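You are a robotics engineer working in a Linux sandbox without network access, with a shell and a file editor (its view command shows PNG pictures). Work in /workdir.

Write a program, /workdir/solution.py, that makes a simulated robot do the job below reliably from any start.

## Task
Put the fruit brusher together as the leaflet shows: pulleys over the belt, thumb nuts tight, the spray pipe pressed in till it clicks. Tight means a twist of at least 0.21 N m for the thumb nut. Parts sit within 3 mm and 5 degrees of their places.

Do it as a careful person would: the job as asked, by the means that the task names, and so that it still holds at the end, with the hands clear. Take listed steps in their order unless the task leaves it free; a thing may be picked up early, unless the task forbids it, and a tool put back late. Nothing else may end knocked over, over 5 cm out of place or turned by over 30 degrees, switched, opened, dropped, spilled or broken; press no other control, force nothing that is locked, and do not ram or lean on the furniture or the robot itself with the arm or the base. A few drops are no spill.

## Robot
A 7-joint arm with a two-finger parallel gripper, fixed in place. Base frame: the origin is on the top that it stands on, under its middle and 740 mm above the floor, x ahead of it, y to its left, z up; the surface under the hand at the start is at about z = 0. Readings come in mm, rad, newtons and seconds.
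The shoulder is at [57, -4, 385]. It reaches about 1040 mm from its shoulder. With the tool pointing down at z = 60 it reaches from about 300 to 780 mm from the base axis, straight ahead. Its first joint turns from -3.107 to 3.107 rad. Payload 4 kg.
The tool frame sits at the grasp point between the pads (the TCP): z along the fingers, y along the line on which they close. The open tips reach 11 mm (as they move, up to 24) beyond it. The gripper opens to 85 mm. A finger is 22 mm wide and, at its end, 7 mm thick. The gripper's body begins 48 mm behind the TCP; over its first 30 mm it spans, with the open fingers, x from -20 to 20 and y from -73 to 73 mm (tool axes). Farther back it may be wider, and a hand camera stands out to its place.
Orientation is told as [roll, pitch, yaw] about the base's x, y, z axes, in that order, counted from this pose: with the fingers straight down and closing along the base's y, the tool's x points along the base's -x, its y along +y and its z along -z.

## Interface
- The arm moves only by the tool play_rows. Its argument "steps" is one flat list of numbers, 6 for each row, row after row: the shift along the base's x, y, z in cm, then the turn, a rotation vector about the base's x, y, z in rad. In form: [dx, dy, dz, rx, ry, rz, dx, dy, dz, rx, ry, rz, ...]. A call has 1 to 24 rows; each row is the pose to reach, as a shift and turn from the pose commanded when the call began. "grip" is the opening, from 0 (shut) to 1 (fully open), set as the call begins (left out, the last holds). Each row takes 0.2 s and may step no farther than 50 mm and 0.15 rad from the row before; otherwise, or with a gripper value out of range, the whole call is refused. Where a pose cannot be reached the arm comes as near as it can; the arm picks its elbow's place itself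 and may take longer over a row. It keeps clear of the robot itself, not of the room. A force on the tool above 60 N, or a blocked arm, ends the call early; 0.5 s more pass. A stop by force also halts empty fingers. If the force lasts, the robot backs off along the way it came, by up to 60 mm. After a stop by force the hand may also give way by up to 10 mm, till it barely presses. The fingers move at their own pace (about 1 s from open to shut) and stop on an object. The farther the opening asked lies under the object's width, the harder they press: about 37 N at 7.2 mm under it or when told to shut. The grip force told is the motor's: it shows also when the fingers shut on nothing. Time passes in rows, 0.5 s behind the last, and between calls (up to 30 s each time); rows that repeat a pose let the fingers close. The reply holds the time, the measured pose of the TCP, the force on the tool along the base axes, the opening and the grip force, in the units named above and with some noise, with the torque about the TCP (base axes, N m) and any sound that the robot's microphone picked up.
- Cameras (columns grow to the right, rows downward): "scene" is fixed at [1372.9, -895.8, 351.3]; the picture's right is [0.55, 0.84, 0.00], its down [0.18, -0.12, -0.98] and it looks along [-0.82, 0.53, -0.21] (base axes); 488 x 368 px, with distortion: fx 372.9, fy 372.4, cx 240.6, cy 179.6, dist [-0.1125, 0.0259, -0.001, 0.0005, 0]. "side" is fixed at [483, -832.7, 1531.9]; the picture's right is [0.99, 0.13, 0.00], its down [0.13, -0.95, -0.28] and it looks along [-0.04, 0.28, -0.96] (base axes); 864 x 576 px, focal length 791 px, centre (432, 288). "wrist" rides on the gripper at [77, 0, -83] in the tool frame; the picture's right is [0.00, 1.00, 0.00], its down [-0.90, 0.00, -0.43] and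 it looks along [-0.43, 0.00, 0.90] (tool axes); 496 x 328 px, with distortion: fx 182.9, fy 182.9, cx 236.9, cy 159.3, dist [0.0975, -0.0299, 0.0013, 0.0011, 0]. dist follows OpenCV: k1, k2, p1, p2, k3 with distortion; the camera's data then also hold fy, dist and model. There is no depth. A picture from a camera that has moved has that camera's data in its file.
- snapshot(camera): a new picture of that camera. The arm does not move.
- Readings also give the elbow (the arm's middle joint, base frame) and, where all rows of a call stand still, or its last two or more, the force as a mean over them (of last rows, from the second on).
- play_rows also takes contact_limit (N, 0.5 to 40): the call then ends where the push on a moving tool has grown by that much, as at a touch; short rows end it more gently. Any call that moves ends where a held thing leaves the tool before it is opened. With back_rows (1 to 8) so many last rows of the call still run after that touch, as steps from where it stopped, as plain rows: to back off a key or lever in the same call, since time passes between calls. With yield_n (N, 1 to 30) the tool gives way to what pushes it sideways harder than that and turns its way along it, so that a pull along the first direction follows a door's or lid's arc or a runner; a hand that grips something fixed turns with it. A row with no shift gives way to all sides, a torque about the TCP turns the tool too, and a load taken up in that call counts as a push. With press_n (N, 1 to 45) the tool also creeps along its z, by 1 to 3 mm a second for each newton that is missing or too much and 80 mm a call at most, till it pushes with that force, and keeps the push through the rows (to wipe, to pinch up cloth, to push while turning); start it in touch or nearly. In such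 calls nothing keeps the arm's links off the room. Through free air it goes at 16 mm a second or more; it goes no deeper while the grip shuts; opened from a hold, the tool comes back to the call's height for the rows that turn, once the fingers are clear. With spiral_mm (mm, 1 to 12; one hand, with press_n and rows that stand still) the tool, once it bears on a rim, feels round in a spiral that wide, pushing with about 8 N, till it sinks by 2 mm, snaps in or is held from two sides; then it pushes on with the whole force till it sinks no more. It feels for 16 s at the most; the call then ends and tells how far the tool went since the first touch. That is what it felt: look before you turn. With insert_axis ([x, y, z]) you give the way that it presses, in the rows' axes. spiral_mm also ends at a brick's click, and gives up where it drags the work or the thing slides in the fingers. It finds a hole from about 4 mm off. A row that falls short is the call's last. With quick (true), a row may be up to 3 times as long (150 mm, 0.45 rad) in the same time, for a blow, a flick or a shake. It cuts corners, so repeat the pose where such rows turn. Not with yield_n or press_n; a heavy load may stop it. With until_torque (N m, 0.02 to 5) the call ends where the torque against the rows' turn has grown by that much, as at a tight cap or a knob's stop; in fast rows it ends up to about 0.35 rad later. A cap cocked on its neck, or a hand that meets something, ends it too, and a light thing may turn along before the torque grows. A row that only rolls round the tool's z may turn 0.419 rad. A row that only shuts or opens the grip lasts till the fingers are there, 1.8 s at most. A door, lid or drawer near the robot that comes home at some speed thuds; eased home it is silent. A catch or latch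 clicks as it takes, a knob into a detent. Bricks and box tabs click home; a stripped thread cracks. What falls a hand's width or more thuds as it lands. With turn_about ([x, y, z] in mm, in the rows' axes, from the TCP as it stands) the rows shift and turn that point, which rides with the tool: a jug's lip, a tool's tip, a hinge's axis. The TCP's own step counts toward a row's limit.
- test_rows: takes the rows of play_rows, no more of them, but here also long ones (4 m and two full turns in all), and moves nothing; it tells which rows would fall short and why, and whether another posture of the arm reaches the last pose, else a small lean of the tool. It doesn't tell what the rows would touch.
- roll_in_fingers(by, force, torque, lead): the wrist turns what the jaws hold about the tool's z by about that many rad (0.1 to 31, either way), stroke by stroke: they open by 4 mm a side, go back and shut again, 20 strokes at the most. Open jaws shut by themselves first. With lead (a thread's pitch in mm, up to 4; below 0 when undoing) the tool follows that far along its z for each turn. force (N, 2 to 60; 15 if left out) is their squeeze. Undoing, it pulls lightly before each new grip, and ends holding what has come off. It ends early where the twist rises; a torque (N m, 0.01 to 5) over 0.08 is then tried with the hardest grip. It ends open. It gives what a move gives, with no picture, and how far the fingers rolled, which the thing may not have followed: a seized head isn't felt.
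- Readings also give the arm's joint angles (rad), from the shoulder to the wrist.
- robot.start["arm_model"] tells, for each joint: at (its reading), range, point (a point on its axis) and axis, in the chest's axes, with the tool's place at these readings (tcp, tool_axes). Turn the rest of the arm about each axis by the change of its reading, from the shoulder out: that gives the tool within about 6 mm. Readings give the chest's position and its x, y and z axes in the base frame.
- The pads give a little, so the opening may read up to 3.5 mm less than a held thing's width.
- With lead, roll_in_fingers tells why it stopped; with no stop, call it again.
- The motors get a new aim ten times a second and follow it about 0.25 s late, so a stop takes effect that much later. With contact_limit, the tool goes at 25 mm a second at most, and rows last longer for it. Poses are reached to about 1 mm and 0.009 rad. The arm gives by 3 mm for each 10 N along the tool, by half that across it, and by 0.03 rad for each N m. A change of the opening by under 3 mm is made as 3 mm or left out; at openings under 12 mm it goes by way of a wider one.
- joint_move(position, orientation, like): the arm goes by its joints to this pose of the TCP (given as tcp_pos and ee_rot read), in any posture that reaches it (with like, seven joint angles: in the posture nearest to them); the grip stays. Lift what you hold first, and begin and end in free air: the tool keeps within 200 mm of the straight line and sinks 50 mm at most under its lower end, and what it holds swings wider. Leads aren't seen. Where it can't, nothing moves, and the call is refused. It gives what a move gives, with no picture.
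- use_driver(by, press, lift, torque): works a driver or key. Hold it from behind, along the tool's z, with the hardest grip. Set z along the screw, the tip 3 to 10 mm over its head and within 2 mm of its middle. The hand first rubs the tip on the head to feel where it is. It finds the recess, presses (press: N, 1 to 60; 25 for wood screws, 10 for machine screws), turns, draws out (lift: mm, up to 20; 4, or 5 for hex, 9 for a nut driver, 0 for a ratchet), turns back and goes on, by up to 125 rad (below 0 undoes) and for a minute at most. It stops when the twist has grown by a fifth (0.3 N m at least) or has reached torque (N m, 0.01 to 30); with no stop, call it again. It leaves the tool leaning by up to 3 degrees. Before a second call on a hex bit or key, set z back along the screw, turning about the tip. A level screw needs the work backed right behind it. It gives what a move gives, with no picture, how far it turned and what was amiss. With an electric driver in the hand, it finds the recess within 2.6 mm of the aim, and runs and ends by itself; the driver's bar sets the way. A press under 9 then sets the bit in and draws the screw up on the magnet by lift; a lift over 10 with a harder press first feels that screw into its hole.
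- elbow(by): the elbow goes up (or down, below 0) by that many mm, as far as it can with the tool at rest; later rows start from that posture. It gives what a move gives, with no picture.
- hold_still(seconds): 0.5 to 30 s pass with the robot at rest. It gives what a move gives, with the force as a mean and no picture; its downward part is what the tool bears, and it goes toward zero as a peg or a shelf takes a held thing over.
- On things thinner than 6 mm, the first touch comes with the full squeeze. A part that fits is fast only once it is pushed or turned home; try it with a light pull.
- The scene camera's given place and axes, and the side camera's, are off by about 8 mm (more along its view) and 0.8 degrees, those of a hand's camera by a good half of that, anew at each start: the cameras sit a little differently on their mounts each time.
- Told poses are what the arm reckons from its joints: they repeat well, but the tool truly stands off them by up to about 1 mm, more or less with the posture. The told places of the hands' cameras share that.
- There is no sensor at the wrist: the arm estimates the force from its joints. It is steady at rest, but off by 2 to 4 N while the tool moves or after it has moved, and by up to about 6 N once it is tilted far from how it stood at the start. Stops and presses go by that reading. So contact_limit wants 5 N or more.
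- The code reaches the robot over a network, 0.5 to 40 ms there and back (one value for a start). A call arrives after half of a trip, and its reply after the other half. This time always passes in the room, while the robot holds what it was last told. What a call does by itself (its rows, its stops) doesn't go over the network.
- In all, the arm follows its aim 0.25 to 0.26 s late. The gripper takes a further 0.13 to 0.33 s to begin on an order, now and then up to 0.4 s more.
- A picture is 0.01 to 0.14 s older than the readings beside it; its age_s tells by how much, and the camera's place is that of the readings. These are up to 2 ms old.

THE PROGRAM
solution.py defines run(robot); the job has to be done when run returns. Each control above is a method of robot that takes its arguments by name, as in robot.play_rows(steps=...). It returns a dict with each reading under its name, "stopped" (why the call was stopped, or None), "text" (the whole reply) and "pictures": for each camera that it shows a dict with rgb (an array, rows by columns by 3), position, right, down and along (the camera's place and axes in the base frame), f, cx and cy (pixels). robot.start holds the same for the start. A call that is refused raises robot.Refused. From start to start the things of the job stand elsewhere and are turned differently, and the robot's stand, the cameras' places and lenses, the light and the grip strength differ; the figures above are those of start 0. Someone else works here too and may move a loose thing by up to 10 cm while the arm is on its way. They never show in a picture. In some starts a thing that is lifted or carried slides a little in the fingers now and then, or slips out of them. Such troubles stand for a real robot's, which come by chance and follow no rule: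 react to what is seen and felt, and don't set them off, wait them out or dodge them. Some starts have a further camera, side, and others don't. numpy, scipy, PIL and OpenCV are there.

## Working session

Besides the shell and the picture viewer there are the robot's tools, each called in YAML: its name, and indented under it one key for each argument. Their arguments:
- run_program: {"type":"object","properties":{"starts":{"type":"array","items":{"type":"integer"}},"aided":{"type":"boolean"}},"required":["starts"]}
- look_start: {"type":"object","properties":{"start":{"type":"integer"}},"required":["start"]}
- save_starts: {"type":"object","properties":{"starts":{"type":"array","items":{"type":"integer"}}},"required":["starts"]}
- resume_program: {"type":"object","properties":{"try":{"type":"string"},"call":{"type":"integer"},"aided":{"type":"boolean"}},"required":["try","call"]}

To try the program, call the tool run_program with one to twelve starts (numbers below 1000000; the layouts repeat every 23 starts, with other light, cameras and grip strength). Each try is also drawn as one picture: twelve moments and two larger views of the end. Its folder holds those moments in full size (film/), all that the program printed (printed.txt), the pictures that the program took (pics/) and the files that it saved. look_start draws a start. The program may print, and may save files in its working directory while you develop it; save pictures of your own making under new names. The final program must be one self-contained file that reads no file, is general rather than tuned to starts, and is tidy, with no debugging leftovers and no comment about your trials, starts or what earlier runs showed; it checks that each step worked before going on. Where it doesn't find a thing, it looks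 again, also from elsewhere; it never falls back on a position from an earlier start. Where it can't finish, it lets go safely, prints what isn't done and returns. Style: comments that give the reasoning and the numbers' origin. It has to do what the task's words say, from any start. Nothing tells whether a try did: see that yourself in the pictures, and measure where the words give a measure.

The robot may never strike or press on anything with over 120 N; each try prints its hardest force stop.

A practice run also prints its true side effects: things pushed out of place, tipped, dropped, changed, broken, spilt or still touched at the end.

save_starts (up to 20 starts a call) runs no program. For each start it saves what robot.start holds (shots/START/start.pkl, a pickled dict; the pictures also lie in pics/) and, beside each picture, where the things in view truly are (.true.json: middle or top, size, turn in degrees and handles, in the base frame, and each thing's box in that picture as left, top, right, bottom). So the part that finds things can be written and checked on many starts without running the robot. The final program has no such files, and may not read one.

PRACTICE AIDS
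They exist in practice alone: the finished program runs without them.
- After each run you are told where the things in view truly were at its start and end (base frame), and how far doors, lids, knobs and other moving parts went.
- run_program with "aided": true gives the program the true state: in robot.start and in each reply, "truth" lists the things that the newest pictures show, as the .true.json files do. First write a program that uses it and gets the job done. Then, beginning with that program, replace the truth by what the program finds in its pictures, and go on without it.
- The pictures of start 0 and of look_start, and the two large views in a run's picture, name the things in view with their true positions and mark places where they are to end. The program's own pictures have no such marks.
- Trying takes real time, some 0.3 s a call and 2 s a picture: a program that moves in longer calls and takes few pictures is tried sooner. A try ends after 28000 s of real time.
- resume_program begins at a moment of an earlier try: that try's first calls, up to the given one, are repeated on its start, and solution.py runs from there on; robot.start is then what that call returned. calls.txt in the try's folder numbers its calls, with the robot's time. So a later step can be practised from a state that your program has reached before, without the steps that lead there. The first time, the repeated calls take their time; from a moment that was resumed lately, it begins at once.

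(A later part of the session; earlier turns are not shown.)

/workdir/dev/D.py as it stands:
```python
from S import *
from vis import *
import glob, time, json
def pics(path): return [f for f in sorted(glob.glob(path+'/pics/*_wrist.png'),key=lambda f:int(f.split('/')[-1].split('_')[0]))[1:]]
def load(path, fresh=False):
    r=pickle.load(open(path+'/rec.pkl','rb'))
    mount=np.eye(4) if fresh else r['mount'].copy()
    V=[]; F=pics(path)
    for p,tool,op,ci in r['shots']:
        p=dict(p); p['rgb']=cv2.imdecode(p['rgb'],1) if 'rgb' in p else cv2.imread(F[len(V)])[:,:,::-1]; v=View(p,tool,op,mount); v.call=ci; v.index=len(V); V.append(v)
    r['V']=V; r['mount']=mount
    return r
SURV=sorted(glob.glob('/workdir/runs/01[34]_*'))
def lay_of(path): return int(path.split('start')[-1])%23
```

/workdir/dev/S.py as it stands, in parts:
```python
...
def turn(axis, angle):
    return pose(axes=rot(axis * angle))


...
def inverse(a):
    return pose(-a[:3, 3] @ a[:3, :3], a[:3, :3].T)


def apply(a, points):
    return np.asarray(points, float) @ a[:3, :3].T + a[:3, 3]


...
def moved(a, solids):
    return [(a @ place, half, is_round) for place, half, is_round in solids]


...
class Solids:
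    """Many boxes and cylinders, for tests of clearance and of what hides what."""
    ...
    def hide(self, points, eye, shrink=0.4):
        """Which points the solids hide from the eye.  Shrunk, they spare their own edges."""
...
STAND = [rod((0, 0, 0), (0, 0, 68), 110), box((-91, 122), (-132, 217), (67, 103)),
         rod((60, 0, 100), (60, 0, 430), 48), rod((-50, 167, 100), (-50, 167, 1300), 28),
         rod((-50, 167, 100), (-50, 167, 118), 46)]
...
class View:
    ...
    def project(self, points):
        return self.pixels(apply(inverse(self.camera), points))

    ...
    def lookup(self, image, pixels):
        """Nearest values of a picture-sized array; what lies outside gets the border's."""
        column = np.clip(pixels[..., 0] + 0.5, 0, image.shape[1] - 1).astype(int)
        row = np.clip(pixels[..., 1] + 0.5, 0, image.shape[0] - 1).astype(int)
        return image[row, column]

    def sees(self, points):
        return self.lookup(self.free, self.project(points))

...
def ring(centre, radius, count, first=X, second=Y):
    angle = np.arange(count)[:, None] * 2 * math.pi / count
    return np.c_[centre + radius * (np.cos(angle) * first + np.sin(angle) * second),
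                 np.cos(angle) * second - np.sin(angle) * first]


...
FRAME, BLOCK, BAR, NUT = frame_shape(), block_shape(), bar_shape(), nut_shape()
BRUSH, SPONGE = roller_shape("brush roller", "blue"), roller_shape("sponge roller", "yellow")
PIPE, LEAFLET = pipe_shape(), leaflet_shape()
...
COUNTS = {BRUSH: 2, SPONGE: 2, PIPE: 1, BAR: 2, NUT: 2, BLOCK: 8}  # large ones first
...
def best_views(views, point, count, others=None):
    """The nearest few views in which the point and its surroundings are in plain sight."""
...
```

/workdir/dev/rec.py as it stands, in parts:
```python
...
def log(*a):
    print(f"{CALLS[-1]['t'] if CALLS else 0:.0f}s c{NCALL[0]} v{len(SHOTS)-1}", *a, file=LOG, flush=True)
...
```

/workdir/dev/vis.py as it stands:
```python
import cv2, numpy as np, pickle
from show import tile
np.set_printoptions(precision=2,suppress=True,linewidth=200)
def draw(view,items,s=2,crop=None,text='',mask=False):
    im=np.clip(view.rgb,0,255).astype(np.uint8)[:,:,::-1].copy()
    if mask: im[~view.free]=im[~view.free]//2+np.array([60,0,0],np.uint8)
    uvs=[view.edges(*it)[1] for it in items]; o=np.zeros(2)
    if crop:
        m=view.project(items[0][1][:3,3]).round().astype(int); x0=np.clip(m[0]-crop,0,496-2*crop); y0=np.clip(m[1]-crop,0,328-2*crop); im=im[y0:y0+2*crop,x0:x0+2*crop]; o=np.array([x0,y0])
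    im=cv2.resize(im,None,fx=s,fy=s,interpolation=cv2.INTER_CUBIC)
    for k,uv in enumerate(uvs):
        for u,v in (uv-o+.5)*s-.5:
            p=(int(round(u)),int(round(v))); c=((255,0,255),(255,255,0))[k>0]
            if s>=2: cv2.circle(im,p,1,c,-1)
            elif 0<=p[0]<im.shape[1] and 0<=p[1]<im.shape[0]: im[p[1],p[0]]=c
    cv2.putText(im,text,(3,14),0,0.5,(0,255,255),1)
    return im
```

View /workdir/v/a.png

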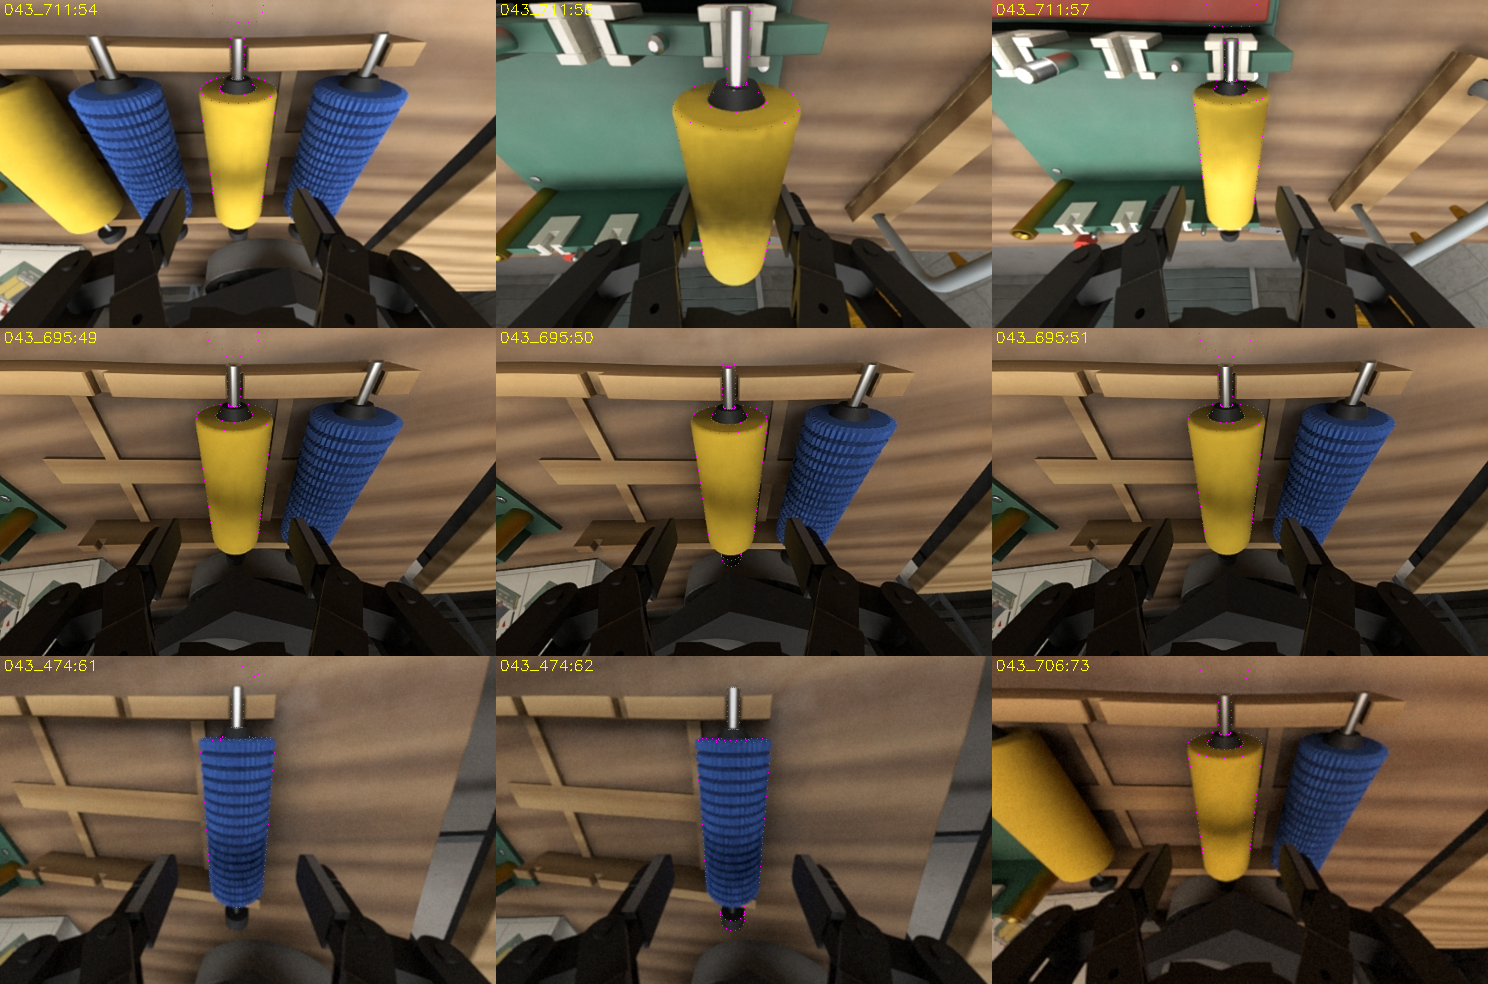

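```bash
cd /workdir/dev; cat > n5.py <<'EOF'
from D import *
import sys
SH={s.name:s for s in COUNTS}
PTS=np.concatenate([ring(Y*y,7,8,X,Z)[:,:3] for y in (106,112)])
BODY=Solids(BRUSH.solids[:2])
def black(view):
    r,g,b=np.moveaxis(np.log(cv2.GaussianBlur(view.rgb,(0,0),0.6)+8),-1,0)
    wooden = view.free & (r - b > 0.27) & (r - g > 0.1) & (g - b > 0.1) & (r - b < 1) & (g > 3.9)
    return (np.median(r[wooden]) if wooden.sum()>500 else np.nan)-r, r
def ev(v,p,others):
    P=apply(p,PTS); k=v.sees(P)&~BODY.hide(PTS,apply(inverse(p),v.eye))&~others.hide(P,v.eye)
    if k.sum()<4: return None
    a,r=black(v); px=v.project(P[k]); return np.median(v.lookup(a,px)), np.exp(np.median(v.lookup(r,px)))-8
out={}
for run in sorted(glob.glob('/workdir/runs/043_*')+glob.glob('/workdir/runs/022_*')):
    if run.endswith('022_start474'): continue
    r=load(run); fr=r['frame']; others=Solids(STAND+moved(fr,FRAME.solids)+moved(r['leaflet'],LEAFLET.solids))
    L=[(k,i,p) for k,i,n,p,s in r['notes'] if 'roller' in n and k in('relocate','inspect') and s>.5]
    for n,p in r['world']:
        if 'roller' in n: L+=[('survey',v.index,p) for v in best_views(r['V'][:16],p[:3,3],3,others)]
    for k,i,p in L:
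        if p[:3,1]@fr[:3,1]<0: p=p@turn(Z,np.pi)
        t,f=ev(r['V'][i],p,others),ev(r['V'][i],p@turn(Z,np.pi),others)
        out.setdefault(k,[]).append((t,f,run[-12:],i))
for k,L in out.items():
    T=np.array([t for t,f,*_ in L if t is not None]); F=np.array([f for t,f,*_ in L if f is not None])
    print(k,len(L),'true',len(T),np.nanpercentile(T[:,0],[0,2,10,50,100]).round(2),np.percentile(T[:,1],[50,90,98,100]).round(),'flipped',len(F),np.nanpercentile(F[:,0],[0,50,90,98,100]).round(2),np.percentile(F[:,1],[0,2,10,50]).round(),'neither',sum(t is None and f is None for t,f,*_ in L), 'nan',np.isnan(T[:,0]).sum())
    print('  worst true',sorted([(round(float(t[0]),2),a,i) for t,f,a,i in L if t is not None and t[0]==t[0]])[:5])
    print('  worst flipped',sorted([(round(float(f[0]),2),a,i) for t,f,a,i in L if f is not None and f[0]==f[0]])[-5:])
EOF
python n5.py
```

```text
relocate 119 true 119 [-0.09  0.55  1.34  1.72  2.07] [ 21.  31.  99. 122.] flipped 113 [-0.24 -0.12  0.02  0.07  1.5 ] [ 22. 111. 130. 170.] neither 0 nan 0
  worst true [(-0.09, '043_start706', 77), (0.06, '043_start706', 84), (0.46, '022_start475', 63), (0.7, '043_start711', 55), (0.78, '043_start711', 54)]
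  worst flipped [(0.07, '022_start463', 49), (0.07, '043_start707', 16), (0.08, '022_start480', 53), (0.09, '043_start706', 78), (1.5, '043_start706', 84)]
inspect 92 true 92 [0.05 0.65 0.77 1.1  1.72] [ 47.  67.  86. 152.] flipped 92 [-0.27 -0.13  0.11  0.3   1.43] [ 32.  88. 117. 171.] neither 0 nan 0
  worst true [(0.05, '043_start711', 57), (0.57, '022_start472', 60), (0.66, '043_start474', 54), (0.68, '043_start474', 60), (0.69, '043_start474', 57)]
  worst flipped [(0.25, '022_start466', 47), (0.27, '022_start482', 51), (0.28, '043_start707', 48), (0.38, '022_start480', 55), (1.43, '043_start711', 57)]
survey 270 true 202 [0.59 0.64 0.77 1.19 2.25] [43. 74. 89. 97.] flipped 228 [-0.27  0.01  0.34  0.49  0.66] [ 75.  84. 110. 158.] neither 5 nan 0
  worst true [(0.59, '043_start697', 6), (0.63, '022_start469', 7), (0.63, '043_start692', 6), (0.63, '043_start697', 6), (0.64, '022_start469', 7)]
  worst flipped [(0.5, '022_start460', 8), (0.51, '043_start700', 8), (0.54, '022_start466', 8), (0.56, '043_start695', 8), (0.66, '043_start695', 8)]
```

```bash
cd /workdir; wc -l src/*.py; ls dev; cat src/c_camera.py
```

```text
   203 src/a_geometry.py
   247 src/b_arm.py
   224 src/c_camera.py
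   327 src/d_shapes.py
   321 src/e_finding.py
   291 src/f_planning.py
   264 src/g_workshop.py
   609 src/h_job.py
  2486 total
D.py
S.py
S_old.py
addw.py
ba1.py
build.py
c1.py
c2.py
c3.py
calib.pkl
cam.py
e1.py
e2.py
e3.py
e4.py
e5.py
e6.py
ed.py
f1.py
f2.py
f3.py
f4.py
f5.py
fitdim.py
fp.pkl
g1.py
g2.py
g3.py
g4.py
g5.py
g6.py
g7.py
g8.py
g9.py
h0.py
h1.py
h2.py
h3.py
h4.py
h5.py
h6.py
h7.py
he006.npy
held.pkl
hyp_bear.npy
hyp_brush.npy
hyp_clamp.npy
hyp_sponge.npy
hyp_spray.npy
hyp_thumb.npy
k1.py
lay.py
m0.txt
m1.py
m1.txt
m2.py
m2a.txt
m2b.txt
m3.py
m3b.py
m4.py
m5.py
mkres.py
mock.py
n1.py
n2.py
n3.py
n4.py
n5.py
p1.py
p10.py
p11.py
p12.py
p13.py
p14.py
p15.py
p16.py
p17.py
p18.py
p19.py
p2.py
p20.py
p21.py
p22.py
p23.py
p24.py
p3.py
p4.py
p5.py
p6.py
p7.py
p8.py
p9.py
r_drop.py
r_job.py
r_resume.py
r_survey.py
rec.py
remake.py
show.py
t1.py
t2.py
t3.py
t4.py
t5.py
t6.py
t7.py
t8.py
t9.py
vis.py
worlds.pkl
xlib.py


# -------------------------------------------------------------------------- the camera

CAMERA = np.array([77.0, 0.0, -83.0])  # its place in the tool's frame
# The middle of the part of the picture that the fingers leave free, as a ray in tool axes.
SIGHT = np.array([-math.sin(12 * DEG), 0.0, math.cos(12 * DEG)])


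class View:
    """One picture of the hand camera.  `mount` corrects the camera's told pose."""

    def __init__(self, picture, tool, opening, mount):
        self.rgb = np.asarray(picture["rgb"], np.float32)
        axes = np.column_stack([picture["right"], picture["down"], picture["along"]])
        self.told = pose(picture["position"], orthonormal(axes))
        self.focal = np.array([picture["f"], picture.get("fy", picture["f"])])
        self.middle = np.array([picture["cx"], picture["cy"]])
        self.distortion = np.array(picture.get("dist", np.zeros(5)), float)
        self.tool, self.mount = tool, mount
        # What the hand and the border leave free, with 3 pixels to spare.
        mask = self.covered(moved(tool, finger_solids(opening) + body_solids(opening)[:4]))
        mask[[0, -1]] = mask[:, [0, -1]] = 1
        self.free = cv2.dilate(mask, np.ones((7, 7), np.uint8)) == 0

    @property
    def camera(self):
        return self.told @ self.mount

    @property
    def eye(self):
        return self.camera[:3, 3]

    def pixels(self, local):
        """Where points in the camera's own axes show (OpenCV's model of the lens)."""
        depth = np.maximum(local[..., 2], 1e-3)
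        x, y = local[..., 0] / depth, local[..., 1] / depth
        k1, k2, p1, p2, k3 = self.distortion
        square = np.minimum(x * x + y * y, 3.0)  # the model folds back beyond the corners
        gain = 1 + square * (k1 + square * (k2 + square * k3))
        return np.stack([x * gain + 2 * p1 * x * y + p2 * (square + 2 * x * x),
                         y * gain + p1 * (square + 2 * y * y) + 2 * p2 * x * y],
                        -1) * self.focal + self.middle

    def project(self, points):
        return self.pixels(apply(inverse(self.camera), points))

    def covered(self, solids):
        """A mask of the pixels that these solids cover."""
        mask = np.zeros(self.rgb.shape[:2], np.uint8)
        for solid in solids:
            local = apply(inverse(self.camera), skin([solid], 12))
            local = local[local[:, 2] > 0.45 * np.hypot(local[:, 0], local[:, 1])]
            outline = cv2.convexHull(self.pixels(local).astype(np.float32))
            if outline is not None:
                cv2.fillConvexPoly(mask, outline.round().astype(np.int32), 1)
        return mask

    def lookup(self, image, pixels):
        """Nearest values of a picture-sized array; what lies outside gets the border's."""
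        column = np.clip(pixels[..., 0] + 0.5, 0, image.shape[1] - 1).astype(int)
        row = np.clip(pixels[..., 1] + 0.5, 0, image.shape[0] - 1).astype(int)
        return image[row, column]

    def sees(self, points):
        return self.lookup(self.free, self.project(points))

    def gradients(self):
        """Products of the colour gradients (xx, xy, yy), which tell an edge's direction."""
        smooth = cv2.GaussianBlur(self.rgb, (0, 0), 0.7)
        gx, gy = (cv2.Sobel(smooth, cv2.CV_32F, *order, scale=1 / 8) for order in ((1, 0), (0, 1)))
        return np.stack([(gx * gx).sum(2), (gx * gy).sum(2), (gy * gy).sum(2)], -1)

    def edges(self, shape, place, others=None):
        """The shape's visible edge points: places, pixels and normals in the picture."""
        eye = apply(inverse(place), self.eye)
        samples = shape.edges(eye)
        points = apply(place, samples[:, :3])
        keep = self.sees(points)
        keep[keep] = ~shape.opaque.hide(samples[keep, :3], eye)
        if others is not None:
            keep[keep] = ~others.hide(points[keep], self.eye)
        points, tangents = points[keep], samples[keep, 3:] @ place[:3, :3].T
        # An edge that points at the camera has no direction in the picture.
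        keep = np.abs((unit(points - self.eye) * tangents).sum(1)) < 0.95
        points, tangents = points[keep], tangents[keep]
        pixels = self.project(points)
        normals = unit(self.project(points + 0.3 * tangents) - pixels)[:, ::-1] * [1, -1]
        return points, pixels, normals

    def find_edges(self, pixels, normals, reach):
        """How far along each normal the nearest clear edge lies, and how strong it is."""
        steps = np.arange(-reach - 1, reach + 1.01, 0.5)
        line = pixels[:, None] + steps[None, :, None] * normals[:, None]
        sideways = (normals[:, ::-1] * [1, -1])[:, None]
        profile = sum(cv2.remap(self.rgb, (line + k * sideways).astype(np.float32), None,
                                cv2.INTER_CUBIC) for k in (-1, 0, 1)) / 3
        slope = np.linalg.norm(profile[:, 2:] - profile[:, :-2], axis=2)
        steps, inner = steps[2:-2], slope[:, 1:-1]
        merit = inner * (inner >= slope[:, :-2]) * (inner >= slope[:, 2:])
        merit *= np.exp(-(steps / reach) ** 2)
        best, rows = merit.argmax(1), np.arange(len(pixels))
        a, b, c = (slope[rows, best + k] for k in range(3))
        offset = steps[best] + 0.25 * (a - c) / np.minimum(a + c - 2 * b, -1e-6)
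        return offset, b * (merit.max(1) > 0)


EDGE = 9.0  # grey levels per pixel: above the camera's grain and the wood's figure


class Match:
    """A shape's edges in one view, held against the picture."""

    def __init__(self, view, shape, place, others, reach):
        self.points, pixels, normals = view.edges(shape, place, others)
        self.count = len(pixels)
        offset, strength = (view.find_edges(pixels, normals, reach) if self.count
                            else (np.zeros(0), np.zeros(0)))
        clear = strength > EDGE
        self.points, pixels, normals = self.points[clear], pixels[clear], normals[clear]
        self.offset = offset[clear]
        self.hits = int((np.abs(self.offset) < 0.8).sum())
        self.merit = np.exp(-0.5 * (self.offset / 0.6) ** 2).sum()  # hits, counted smoothly
        self.slope = np.stack([((view.project(self.points + 0.1 * axis) - pixels) * normals).sum(1)
                               for axis in (X, Y, Z)], 1) / 0.1

    def jacobian(self, frame):
        """Pixels along the normals per shift along and turn about the axes of `frame`."""
        moment = np.cross(self.points - frame[:3, 3], self.slope)
        return np.c_[self.slope @ frame[:3, :3], moment @ frame[:3, :3]]


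def robust_step(jacobian, offset, sigma, so_far, reach):
    """Least squares that discounts stray edges, with a prior of `sigma` on the whole change.

    An edge counts as good to half a pixel, since neighbours on one line err alike.
    """
    step, prior = np.zeros(len(sigma)), 0.25 / np.square(sigma)
    for _ in range(6):
        weight = 1 / (1 + ((offset - jacobian @ step) / (reach / 5)) ** 2)
        step = np.linalg.solve(jacobian.T @ (jacobian * weight[:, None]) + np.diag(prior),
                               jacobian.T @ (weight * offset) - prior * so_far)
    return step


def nudge(change):
    return pose(change[:3], rot(change[3:6]))


def fit(views, shape, place, sigma, others=None, reaches=(3, 2, 1.5), about=None):
    """Move a shape till its edges lie on those in the views.

    `sigma` tells how far it may shift along and turn about the axes of `about` (its own
    if left out).  Gives the pose and the share of the edge points that found an edge.
    """
    about = place if about is None else about
    local, change = inverse(about) @ place, np.zeros(6)
    for reach in reaches:
        matches = [Match(view, shape, place, others, reach) for view in views]
        jacobian = np.concatenate([m.jacobian(about) for m in matches])
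        offset = np.concatenate([m.offset for m in matches])
        step = robust_step(jacobian, offset, sigma, change, reach)
        change += step
        about = about @ nudge(step)
        place = about @ local
    return place, agreement(views, shape, place, others)


def agreement(views, shape, place, others=None):
    """The share of visible edge points that lie on an edge; low, too, if few are visible."""
    matches = [Match(view, shape, place, others, 1.5) for view in views]
    return sum(m.hits for m in matches) / max(sum(m.count for m in matches), 25)


def search(views, shape, places, span, others=None, plane=(X, Y)):
    """The best of these poses by edge strength, each tried at shifts of up to `span` in a plane."""
    pixel = min(np.linalg.norm(v.eye - places[0][:3, 3]) / v.focal[0] for v in views)
    ticks = np.linspace(-span, span, 2 * math.ceil(span / (1.3 * pixel)) + 1)
    shifts = np.array(list(itertools.product(ticks, ticks)))
    best, best_place = -1.0, places[0]
    for place in places:
        total, count = np.zeros(len(shifts)), 0
        for view in views:
            points, pixels, normals = view.edges(shape, place, others)
            slopes = np.array([view.project(points + axis) - pixels for axis in plane])
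            xx, xy, yy = np.moveaxis(view.lookup(
                view.gradients, pixels + np.einsum("sa,anp->snp", shifts, slopes)), -1, 0)
            nx, ny = normals.T
            across = np.maximum(xx * nx * nx + 2 * xy * nx * ny + yy * ny * ny, 0)
            strength = np.sqrt(across) - 0.5 * np.sqrt(np.maximum(xx + yy - across, 0))
            total += (strength / (np.abs(strength) + 1.5 * EDGE)).sum(1)
            count += len(points)
        total /= max(count, 25)
        if total.max() > best:
            best, best_place = total.max(), pose(shifts[total.argmax()] @ plane) @ place
    return best_place


def fit_mount(views, shape, place):
    """Fit a fixed shape's pose and the camera's mount together.  Changes the mount in place.

    The mount is told to about 5 mm and 0.5 degrees.  Each view may also be off by the 0.4 mm
    that the arm's own reckoning differs with its posture.
    """
    sigma = np.r_[10, 10, 0.25, 0.002, 0.002, 0.1, [5] * 3, [0.01] * 3, [0.4] * 3 * len(views)]
    change, mount = np.zeros(len(sigma)), views[0].mount
    # Each view starts from its own best shift, lest it take one face of a wall for the other.
    change[12:] = np.ravel([search([view], shape, [place], 18)[:3, 3] - place[:3, 3]
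                            for view in views])
    for reach in (4, 4, 3, 3, 2, 1.5, 1.5):
        rows, offsets = [], []
        for i, view in enumerate(views):
            match = Match(view, shape, pose(change[12:].reshape(-1, 3)[i]) @ place, None, reach)
            own = np.zeros((len(match.offset), len(views), 3))
            own[:, i] = match.slope
            rows.append(np.c_[match.jacobian(place), -match.jacobian(view.camera),
                              own.reshape(len(own), 3 * len(views))])
            offsets.append(match.offset)
        step = robust_step(np.concatenate(rows), np.concatenate(offsets), sigma, change, reach)
        change += step
        place = place @ nudge(step)
        mount[:] = mount @ nudge(step[6:])
    return place
```

```bash
cd /workdir; cat src/d_shapes.py; cat dev/n5.py
```

```text
# ---------------------------------------------------------------------------- the parts

def line(a, b, count):
    """Edge samples (place and direction) on a straight edge."""
    a, b = np.array(a, float), np.array(b, float)
    t = (np.arange(count)[:, None] + 1) / (count + 1)
    return np.c_[a + t * (b - a), np.tile(unit(b - a), (count, 1))]


def ring(centre, radius, count, first=X, second=Y):
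    angle = np.arange(count)[:, None] * 2 * math.pi / count
    return np.c_[centre + radius * (np.cos(angle) * first + np.sin(angle) * second),
                 np.cos(angle) * second - np.sin(angle) * first]


def flanks(a, b, radius, count, eye):
    """Edge samples on the two lines along which the eye sees a cylinder's outline."""
    a, b = np.array(a, float), np.array(b, float)
    along = unit(b - a)
    toward = eye - a - along * ((eye - a) @ along)
    cosine = min(radius / max(np.linalg.norm(toward), 1e-6), 1.0)
    toward = unit(toward + 1e-9)
    sideways = np.cross(along, toward) * math.sqrt(1 - cosine ** 2)
    offsets = [radius * (cosine * toward + side * sideways) for side in (-1, 1)]
    return np.concatenate([line(a + offset, b + offset, count) for offset in offsets])


def mirrored(edges, signs=((1, 1, 1), (-1, 1, 1), (1, -1, 1), (-1, -1, 1))):
    """The edges of one quarter, repeated in the other three."""
    return [edge * np.tile(sign, 2) for edge in edges for sign in signs]


class Shape:
    """What a thing looks like and what room it takes, in its own frame.

    For a loose part, `patch` is the length and width of the spot of colour that it makes from
    above, and `rests` are the poses it can lie in, the usual one first, with that spot's
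    middle over the origin.  `middle` is the point of the part that makes the spot, and
    `painted` the solids that have its colour, if not all do.
    `fine` edges are too small to count from more than 210 away.
    """

    def __init__(self, name, solids, sharp, cylinders=(), fine=(), room=None, colour="pale",
                 painted=None, patch=None, middle=(0, 0, 0), rests=()):
        self.name, self.colour, self.cylinders, self.fine = name, colour, cylinders, fine
        self.solids, self.painted = solids, painted or solids
        self.opaque = Solids(solids)
        self.room = solids if room is None else room  # a plainer hull, for clearance
        self.sharp = np.concatenate(sharp)
        self.patch, self.middle = patch, np.array(middle, float)
        self.rests = [pose(Z * height, rot(np.multiply(tilt, DEG))) @ pose(-self.middle)
                      for height, tilt in rests]

    def points(self):
        return skin(self.room, 7)

    def size(self):
        return np.linalg.norm(self.points - self.middle, axis=1).max()

    def core(self):
        """Points well inside the part, where nothing else can be."""
        return self.middle + 0.8 * (self.points - self.middle)

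    def edges(self, eye):
        near = [edge for edge in self.fine if np.linalg.norm(edge[0, :3] - eye) < 210]
        return np.concatenate([self.sharp] + near + [flanks(*c, eye) for c in self.cylinders])


# The frame's origin is on the table between its two studs; y points to the belt, and the
# sockets for the pipe are at -x.
NOTCHES = (-87.0, -29.0, 29.0, 87.0)
PLATE_TOP, WALL_Y, WALL_TOP, NOTCH_FLOOR = 6.4, 85.0, 75.0, 45.0
STUD_TOP, SOCKET_X, SOCKET_TOP = 105.3, -134.0, 79.5
BELT = box((-110, 110), (102, 117), (0, 50.5))


def frame_shape():
    solids, sharp, cylinders = [box((-149, 124), (-102, 121), (0, 6.4)), BELT], [], []
    ends = [-122] + [x + side * 10.5 for x in NOTCHES for side in (-1, 1)] + [122]
    for y in (-WALL_Y, WALL_Y):
        faces = (y - 5, y + 5)
        solids.append(box((-122, 122), faces, (0, NOTCH_FLOOR)))
        for a, b in zip(ends[::2], ends[1::2]):  # the five teeth, with 1.9 mm chamfers
            solids.append(box((a, b), faces, (NOTCH_FLOOR - 1, WALL_TOP)))
            for face in faces:
                sharp.append(line((a + 2, face, WALL_TOP), (b - 2, face, WALL_TOP), 6))
                sharp += [line((x, face, NOTCH_FLOOR), (x, face, WALL_TOP - 3), 4) for x in (a, b)]
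            for x in (a + 1.9 * (a > -122), b - 1.9 * (b < 122)):
                sharp.append(line((x, faces[0], WALL_TOP), (x, faces[1], WALL_TOP), 2))
        for x in NOTCHES:
            for side in (-1, 1):
                sharp.append(line((x - 10.5, y + 5 * side, NOTCH_FLOOR),
                                  (x + 10.5, y + 5 * side, NOTCH_FLOOR), 4))
        for face in faces:
            sharp.append(line((-122, face, 6.4), (122, face, 6.4), 16))
            sharp.append(line((122, face, 6.4), (122, face, NOTCH_FLOOR), 5))
        socket = (SOCKET_X, y, 10), (SOCKET_X, y, SOCKET_TOP)
        solids += [rod(*socket, 11), rod((0, y, WALL_TOP), (0, y, STUD_TOP), 4)]
        solids += [rod((x, y, WALL_TOP), (x, y, 86.3), 3) for x in (-58, 58)]
        sharp += [ring(socket[1], 11, 16), ring(socket[1], 8.3, 12), ring((0, y, STUD_TOP), 3, 8)]
        sharp += [ring((x, math.copysign(60, y), 7.4), 4.2, 6) for x in (-135.2, 110)]  # screws
        cylinders += [(*socket, 11, 6), ((0, y, 92), (0, y, STUD_TOP - 2), 4, 4)]
    for (x0, x1), (y0, y1), z, count in (((-149.2, 124.2), (-102.1, 121.2), 6.4, 18),
                                         ((-110, 110), (102, 117), 50.5, 3)):
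        sharp += [line((x0, y, z), (x1, y, z), 20) for y in (y0, y1)]
        sharp += [line((x, y0, z), (x, y1, z), count) for x in (x0, x1)]
    return Shape("frame", solids, sharp, cylinders, colour="green")


def block_shape():
    """28 x 19 x 30 from its foot: grooves for the wall in its ends, a slot for the axle on top."""
    solids = [box((-10, 10), (-9.5, 9.5), (0, 16))]
    for sx in (-1, 1):
        solids.append(box((4.5 * sx, 10 * sx), (-9.5, 9.5), (0, 30)))
        solids += [box((9 * sx, 14 * sx), (5.5 * sy, 9.5 * sy), (0, 30)) for sy in (-1, 1)]
    quarter = [line((14, 9.5, 0), (14, 9.5, 30), 7), line((14, 5.5, 0), (14, 5.5, 30), 5),
               line((4.5, 9.5, 16), (4.5, 9.5, 29), 4), line((0, 9.5, 16), (4.5, 9.5, 16), 1),
               line((5.9, 0, 30), (5.9, 9.5, 30), 3), line((5, 9.5, 30), (14, 9.5, 30), 4),
               line((0, 9.5, 0), (14, 9.5, 0), 4)]
    for z in (0, 30):
        quarter += [line((14, 5.5, z), (14, 9.5, z), 1), line((10, 5.5, z), (14, 5.5, z), 1),
                    line((10, 0, z), (10, 5.5, z), 2)]
    return Shape("bearing block", solids, mirrored(quarter),
                 room=[box((-14, 14), (-9.5, 9.5), (0, 30))], patch=(22, 22), middle=(0, 0, 15),
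                 rests=[(15, 0 * X), (9.5, 90 * X), (14, 90 * Y)])


# The rack's share of one roller: a floor, and two rails with notches for the axle.
RACK_AXLE = 32.6
RACK = [box((-50, 50), (-94, 94), (-RACK_AXLE, -26))]
RACK += [box((-50, 50), (side * 76, side * 94), (-RACK_AXLE, 6)) for side in (-1, 1)]


def roller_shape(name, colour):
    """From the middle of its body, with y along the axle toward the pulley."""
    parts = [(-67.3, 67.3, 26), (-73.7, 73.7, 8), (-95.7, 102, 4), (102, 116, 13)]
    solids = [rod(Y * a, Y * b, radius) for a, b, radius in parts]
    sharp = [ring(Y * y, radius, count, X, Z) for y, radius, count in
             ((-67.3, 25, 28), (67.3, 25, 28), (-95.7, 4, 8), (102, 13, 16), (116, 13, 16))]
    cylinders = [(Y * -65, Y * 65, 26, 20), (Y * -96, Y * -75, 4, 6), (Y * 75, Y * 102, 4, 6),
                 (Y * 102, Y * 116, 13, 4)]
    # The black hubs and the axle's tip tell the place along the axle, as no ring of a brush does.
    fine = [ring(Y * y, radius, 20, X, Z) for y, radius in
            ((-95.7, 4), (-73.7, 4), (73.7, 4), (-67.4, 12.3), (67.4, 12.3))]
    return Shape(name, solids, sharp, cylinders, fine, colour=colour, painted=solids[:1],
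                 patch=(135, 50), rests=[(RACK_AXLE, -90 * Z), (26, -90 * Z)])


def bar_shape():
    """220 x 20 x 16 from its foot, with holes for the stud and the two pins."""
    quarter = [line((110, 10, 0), (110, 10, 16), 2)]
    sharp = []
    for z in (0, 16):
        quarter += [line((0, 10, z), (110, 10, z), 14), line((110, 0, z), (110, 10, z), 3)]
        sharp += [ring((x, 0, z), radius, 10) for x, radius in ((-58, 3.9), (0, 4.7), (58, 3.9))]
    return Shape("clamp bar", [box((-110, 110), (-10, 10), (0, 16))], sharp + mirrored(quarter),
                 patch=(220, 20), middle=(0, 0, 8), rests=[(8, 0 * X), (10, 90 * X)])


def nut_shape():
    """An eight-sided knob, 29.7 across its flats (these face x and y), on a round collar."""
    corners = [16.1 * rot(Z * (k + 0.5) * 45 * DEG) @ X for k in range(9)]
    sharp = [ring((0, 0, 23), 3.9, 10), ring((0, 0, 0), 3.9, 10), ring((0, 0, 0), 8, 14)]
    for a, b in zip(corners, corners[1:]):
        sharp += [line(a + z * Z, b + z * Z, 4) for z in (9, 23)] + [line(a + 9 * Z, a + 23 * Z, 2)]
    collar = (0, 0, 0), (0, 0, 9.5), 8
    slabs = [moved(turn(Z, k * 45 * DEG), [box((-14.85, 14.85), (-6.15, 6.15), (9, 23))])[0]
             for k in range(4)]
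    # On its side it lies on a flat of the knob, or tipped onto the collar's rim.
    rests = [(15, 0 * X), (8, 180 * X), (14.85, 90 * X), (15.45, 53 * X)]
    return Shape("thumb nut", slabs + [rod(*collar)], sharp, [(*collar, 3)],
                 room=[rod((0, 0, 9), (0, 0, 23), 15.5), rod(*collar)], colour="red",
                 patch=(26, 26), middle=(0, 0, 15), rests=rests)


PIPE_LEG = 96.0      # from the crossbar's axis down to the legs' ends
PIPE_STORED = 100.0  # the crossbar's height while the legs are in the stand
PIPE_STAND = [box((-23, 23), (-108, 108), (-PIPE_STORED, 23 - PIPE_STORED))]


def pipe_shape():
    """From the middle of its crossbar, which runs along y; legs and nozzles point down."""
    cylinders, solids = [((0, -66, 0), (0, 66, 0), 6, 24)], [rod((0, -85, 0), (0, 85, 0), 6)]
    for side in (-1, 1):
        leg = (0, side * WALL_Y, -18), (0, side * WALL_Y, -PIPE_LEG + 14)
        cylinders.append((*leg, 6, 12))
        solids.append(rod((0, side * WALL_Y, -6), (0, side * WALL_Y, -PIPE_LEG), 6))
        for angle in np.arange(1, 5) * 18 * DEG:  # the bend, of radius 16.5
            at = np.array([0, side * (68.5 + 16.5 * math.cos(angle)), 16.5 * (math.sin(angle) - 1)])
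            along = np.array([0, -side * math.sin(angle), math.cos(angle)])
            cylinders.append((at - along, at + along, 6, 1))
    nozzles = [((0, y, -7), (0, y, -16)) for y in (-45, 0, 45)]
    cylinders += [(*nozzle, 3.7, 2) for nozzle in nozzles]
    hiding = [rod((0, -70, 0), (0, 70, 0), 6)]
    hiding += [rod((0, y, -16), (0, y, -PIPE_LEG), 6) for y in (-WALL_Y, WALL_Y)]
    ends = [ring((0, y, 1 - PIPE_LEG), 5.8, 24) for y in (-WALL_Y, WALL_Y)]
    return Shape("spray pipe", hiding, [ring(end, 3, 4) for _, end in nozzles], cylinders, ends,
                 room=solids + [rod(*nozzle, 4) for nozzle in nozzles], patch=(160, 10),
                 rests=[(PIPE_STORED, 90 * Z), (6, 120 * unit([-1, 1, 1]))])  # stored; lying flat


LEAN = 60 * DEG


def on_leaflet(u, v):
    """A point of the leaflet's face, u to the right of its lower edge's middle and v up it."""
    return np.array([u, v * math.cos(LEAN), 4.7 + v * math.sin(LEAN)])


def leaflet_shape():
    """A board of 420 x 300 that leans back on a prop.  It faces -y."""
    corners = [on_leaflet(u, v) for u, v in ((-210, 0), (210, 0), (210, 300), (-210, 300))]
    sharp = [line(a, b, 30) for a, b in zip(corners, corners[1:] + corners[:1])]
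    board = moved(shift(0, 0, 4.7) @ turn(X, LEAN), [box((-210, 210), (0, 300), (-6, 0))])
    return Shape("leaflet", board, sharp, room=board + [box((-150, 150), (90, 230), (0, 140))])


FRAME, BLOCK, BAR, NUT = frame_shape(), block_shape(), bar_shape(), nut_shape()
BRUSH, SPONGE = roller_shape("brush roller", "blue"), roller_shape("sponge roller", "yellow")
PIPE, LEAFLET = pipe_shape(), leaflet_shape()


class Handling:
    """How a part is gripped and put in.

    jaws: axes of the part along which the fingers may close, with its width there.  A round
        part has no such axis: the fingers close across its length.
    other_jaws: the same for grips that will not do to put it in.
    sink: the fingers aim this far under its top (at a round part's axis), and reach on by one
        of `bites`.
    length, offsets: the part's long axis, and how far along it that point may lie.
    rolls, pitches, skews (degrees): the hand may lean toward a finger (on round parts), lean
        along the jaws, and stand askew.
    twins: turns of the part that make no difference.
    ups: axes of the part that may point up when it lies on the table.
    entry: the way from the first possible touch down to the seat.
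    drop: the height over the seat at which it is let go.
    steepest: the most that the hand should lean when it puts the part in.
    eye: how far off the part's middle the camera should be, along x and y, to see it well.
    holder: what the part is stored in, in the part's frame.
    """

    def __init__(self, jaws, sink, bites, twins, entry, other_jaws=(), ups=(), length=Y,
                 offsets=(0,), rolls=(0,), pitches=(0, 13, 26, 39, 50, 58, 64, 70), skews=(0,),
                 drop=0.0, steepest=180, eye=(0, 0), holder=()):
        self.jaws, self.other_jaws, self.ups = jaws, list(other_jaws), ups
        self.sink, self.bites, self.length, self.offsets = sink, bites, length, offsets
        self.rolls, self.pitches, self.skews = (
            sorted({sign * angle * DEG for angle in angles for sign in (1, -1)})
            for angles in (rolls, pitches, skews))
        self.twins, self.entry, self.drop = twins, entry, drop
        self.steepest, self.eye, self.holder = steepest * DEG, np.array(eye), list(holder)

    def levelled(self, axes):
        """The nearest way for a part with these axes to lie on the table."""
        if not self.ups:
            length = axes @ self.length
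            return arc(length, unit(length * [1, 1, 0])) @ axes
        return arc(axes @ max(self.ups, key=lambda up: (axes @ up)[2]), Z) @ axes


def turns(axis, count):
    return [turn(axis, k * 2 * math.pi / count) for k in range(count)]


FLATS = [twin[:3, 0] for twin in turns(Z, 8)]
ROLLING = Handling([(None, 52)], 26, (8, 4), turns(Y, 72), 14, offsets=(0, 25, -25),
                   rolls=range(0, 61, 10), pitches=(0, 15, 30), holder=RACK)
HANDLING = {
    BLOCK: Handling([(Y, 19)], 9, (9, 4, -1), turns(Z, 2), 30, other_jaws=[(X, 28), (Z, 30)],
                    ups=(Z, -Z, X, -X, Y, -Y), skews=(0, 12, 24, 36), steepest=27),
    BRUSH: ROLLING,
    SPONGE: ROLLING,
    # The rollers' ends leave room only for a shallow grip, so the bar falls the last 3 mm.
    BAR: Handling([(Y, 20)], 4, (4, 2), turns(Z, 2), 30.3, other_jaws=[(Z, 16)], ups=(Z, -Z, Y, -Y),
                  length=X, offsets=(0, 30, -30, 60, -60), skews=(0, 12), drop=3, steepest=14),
    # The nut slides over the stud's tip and meets the thread 7 mm above the bar.
    NUT: Handling([(flat, 29.7) for flat in FLATS[:4]], 7, (7, 3), turns(Z, 8), 14.3,
                  other_jaws=[(Z, 23)], ups=[Z, -Z] + FLATS, skews=(0, 12), drop=7, steepest=1),
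    # The fingers go between two nozzles.  From straight above, the crossbar would hide the legs.
    PIPE: Handling([(None, 12)], 6, (7.5, 3.5, 1), turns(Z, 2), PIPE_LEG - 74, ups=(Z, X, -X),
                   offsets=(23, -23), rolls=range(0, 61, 10), pitches=(0, 15, 30, 45),
                   eye=(35, 120), holder=PIPE_STAND),
}
COUNTS = {BRUSH: 2, SPONGE: 2, PIPE: 1, BAR: 2, NUT: 2, BLOCK: 8}  # large ones first
AXLES = [shift(x, 0, NOTCH_FLOOR + 20) for x in NOTCHES]  # with the pulleys over the belt
SEATS = {
    BLOCK: [shift(x, y, NOTCH_FLOOR) for y in (WALL_Y, -WALL_Y) for x in NOTCHES],
    BRUSH: AXLES,
    SPONGE: AXLES,
    BAR: [shift(0, y, WALL_TOP) for y in (WALL_Y, -WALL_Y)],
    NUT: [shift(0, y, WALL_TOP + 16) for y in (WALL_Y, -WALL_Y)],
    PIPE: [shift(SOCKET_X, 0, SOCKET_TOP + 74)],
}


class Thing:
    """One of the parts, and where it was last seen."""

    def __init__(self, shape, place, perched=False):
        self.shape, self.place, self.handling = shape, place, HANDLING[shape]
        self.fitted = False
        self.perched = perched  # whether it has fallen onto other things
        self.moves = 0  # how often it has been set down on the table

    @property
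    def middle(self):
        return apply(self.place, self.shape.middle)

    @property
    def stored(self):
        """Whether it lies as it does in its holder."""
        return (bool(self.handling.holder) and not self.perched
                and abs(self.place[2, 3] - self.shape.rests[0][2, 3]) < 3)

    def twin(self, place):
        """Of the poses that look like this one, the one nearest to the part's own."""
        return min((place @ twin for twin in self.handling.twins),
                   key=lambda twin: apart(twin, self.place)[1])

    def is_at(self, place, distance, angle):
        return within(self.twin(place), self.place, distance, angle)
from D import *
import sys
SH={s.name:s for s in COUNTS}
PTS=np.concatenate([ring(Y*y,7,8,X,Z)[:,:3] for y in (106,112)])
BODY=Solids(BRUSH.solids[:2])
def black(view):
    r,g,b=np.moveaxis(np.log(cv2.GaussianBlur(view.rgb,(0,0),0.6)+8),-1,0)
    wooden = view.free & (r - b > 0.27) & (r - g > 0.1) & (g - b > 0.1) & (r - b < 1) & (g > 3.9)
    return (np.median(r[wooden]) if wooden.sum()>500 else np.nan)-r, r
def ev(v,p,others):
    P=apply(p,PTS); k=v.sees(P)&~BODY.hide(PTS,apply(inverse(p),v.eye))&~others.hide(P,v.eye)
    if k.sum()<4: return None
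    a,r=black(v); px=v.project(P[k]); return np.median(v.lookup(a,px)), np.exp(np.median(v.lookup(r,px)))-8
out={}
for run in sorted(glob.glob('/workdir/runs/043_*')+glob.glob('/workdir/runs/022_*')):
    if run.endswith('022_start474'): continue
    r=load(run); fr=r['frame']; others=Solids(STAND+moved(fr,FRAME.solids)+moved(r['leaflet'],LEAFLET.solids))
    L=[(k,i,p) for k,i,n,p,s in r['notes'] if 'roller' in n and k in('relocate','inspect') and s>.5]
    for n,p in r['world']:
        if 'roller' in n: L+=[('survey',v.index,p) for v in best_views(r['V'][:16],p[:3,3],3,others)]
    for k,i,p in L:
        if p[:3,1]@fr[:3,1]<0: p=p@turn(Z,np.pi)
        t,f=ev(r['V'][i],p,others),ev(r['V'][i],p@turn(Z,np.pi),others)
        out.setdefault(k,[]).append((t,f,run[-12:],i))
for k,L in out.items():
    T=np.array([t for t,f,*_ in L if t is not None]); F=np.array([f for t,f,*_ in L if f is not None])
    print(k,len(L),'true',len(T),np.nanpercentile(T[:,0],[0,2,10,50,100]).round(2),np.percentile(T[:,1],[50,90,98,100]).round(),'flipped',len(F),np.nanpercentile(F[:,0],[0,50,90,98,100]).round(2),np.percentile(F[:,1],[0,2,10,50]).round(),'neither',sum(t is None and f is None for t,f,*_ in L), 'nan',np.isnan(T[:,0]).sum())
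    print('  worst true',sorted([(round(float(t[0]),2),a,i) for t,f,a,i in L if t is not None and t[0]==t[0]])[:5])
    print('  worst flipped',sorted([(round(float(f[0]),2),a,i) for t,f,a,i in L if f is not None and f[0]==f[0]])[-5:])
```

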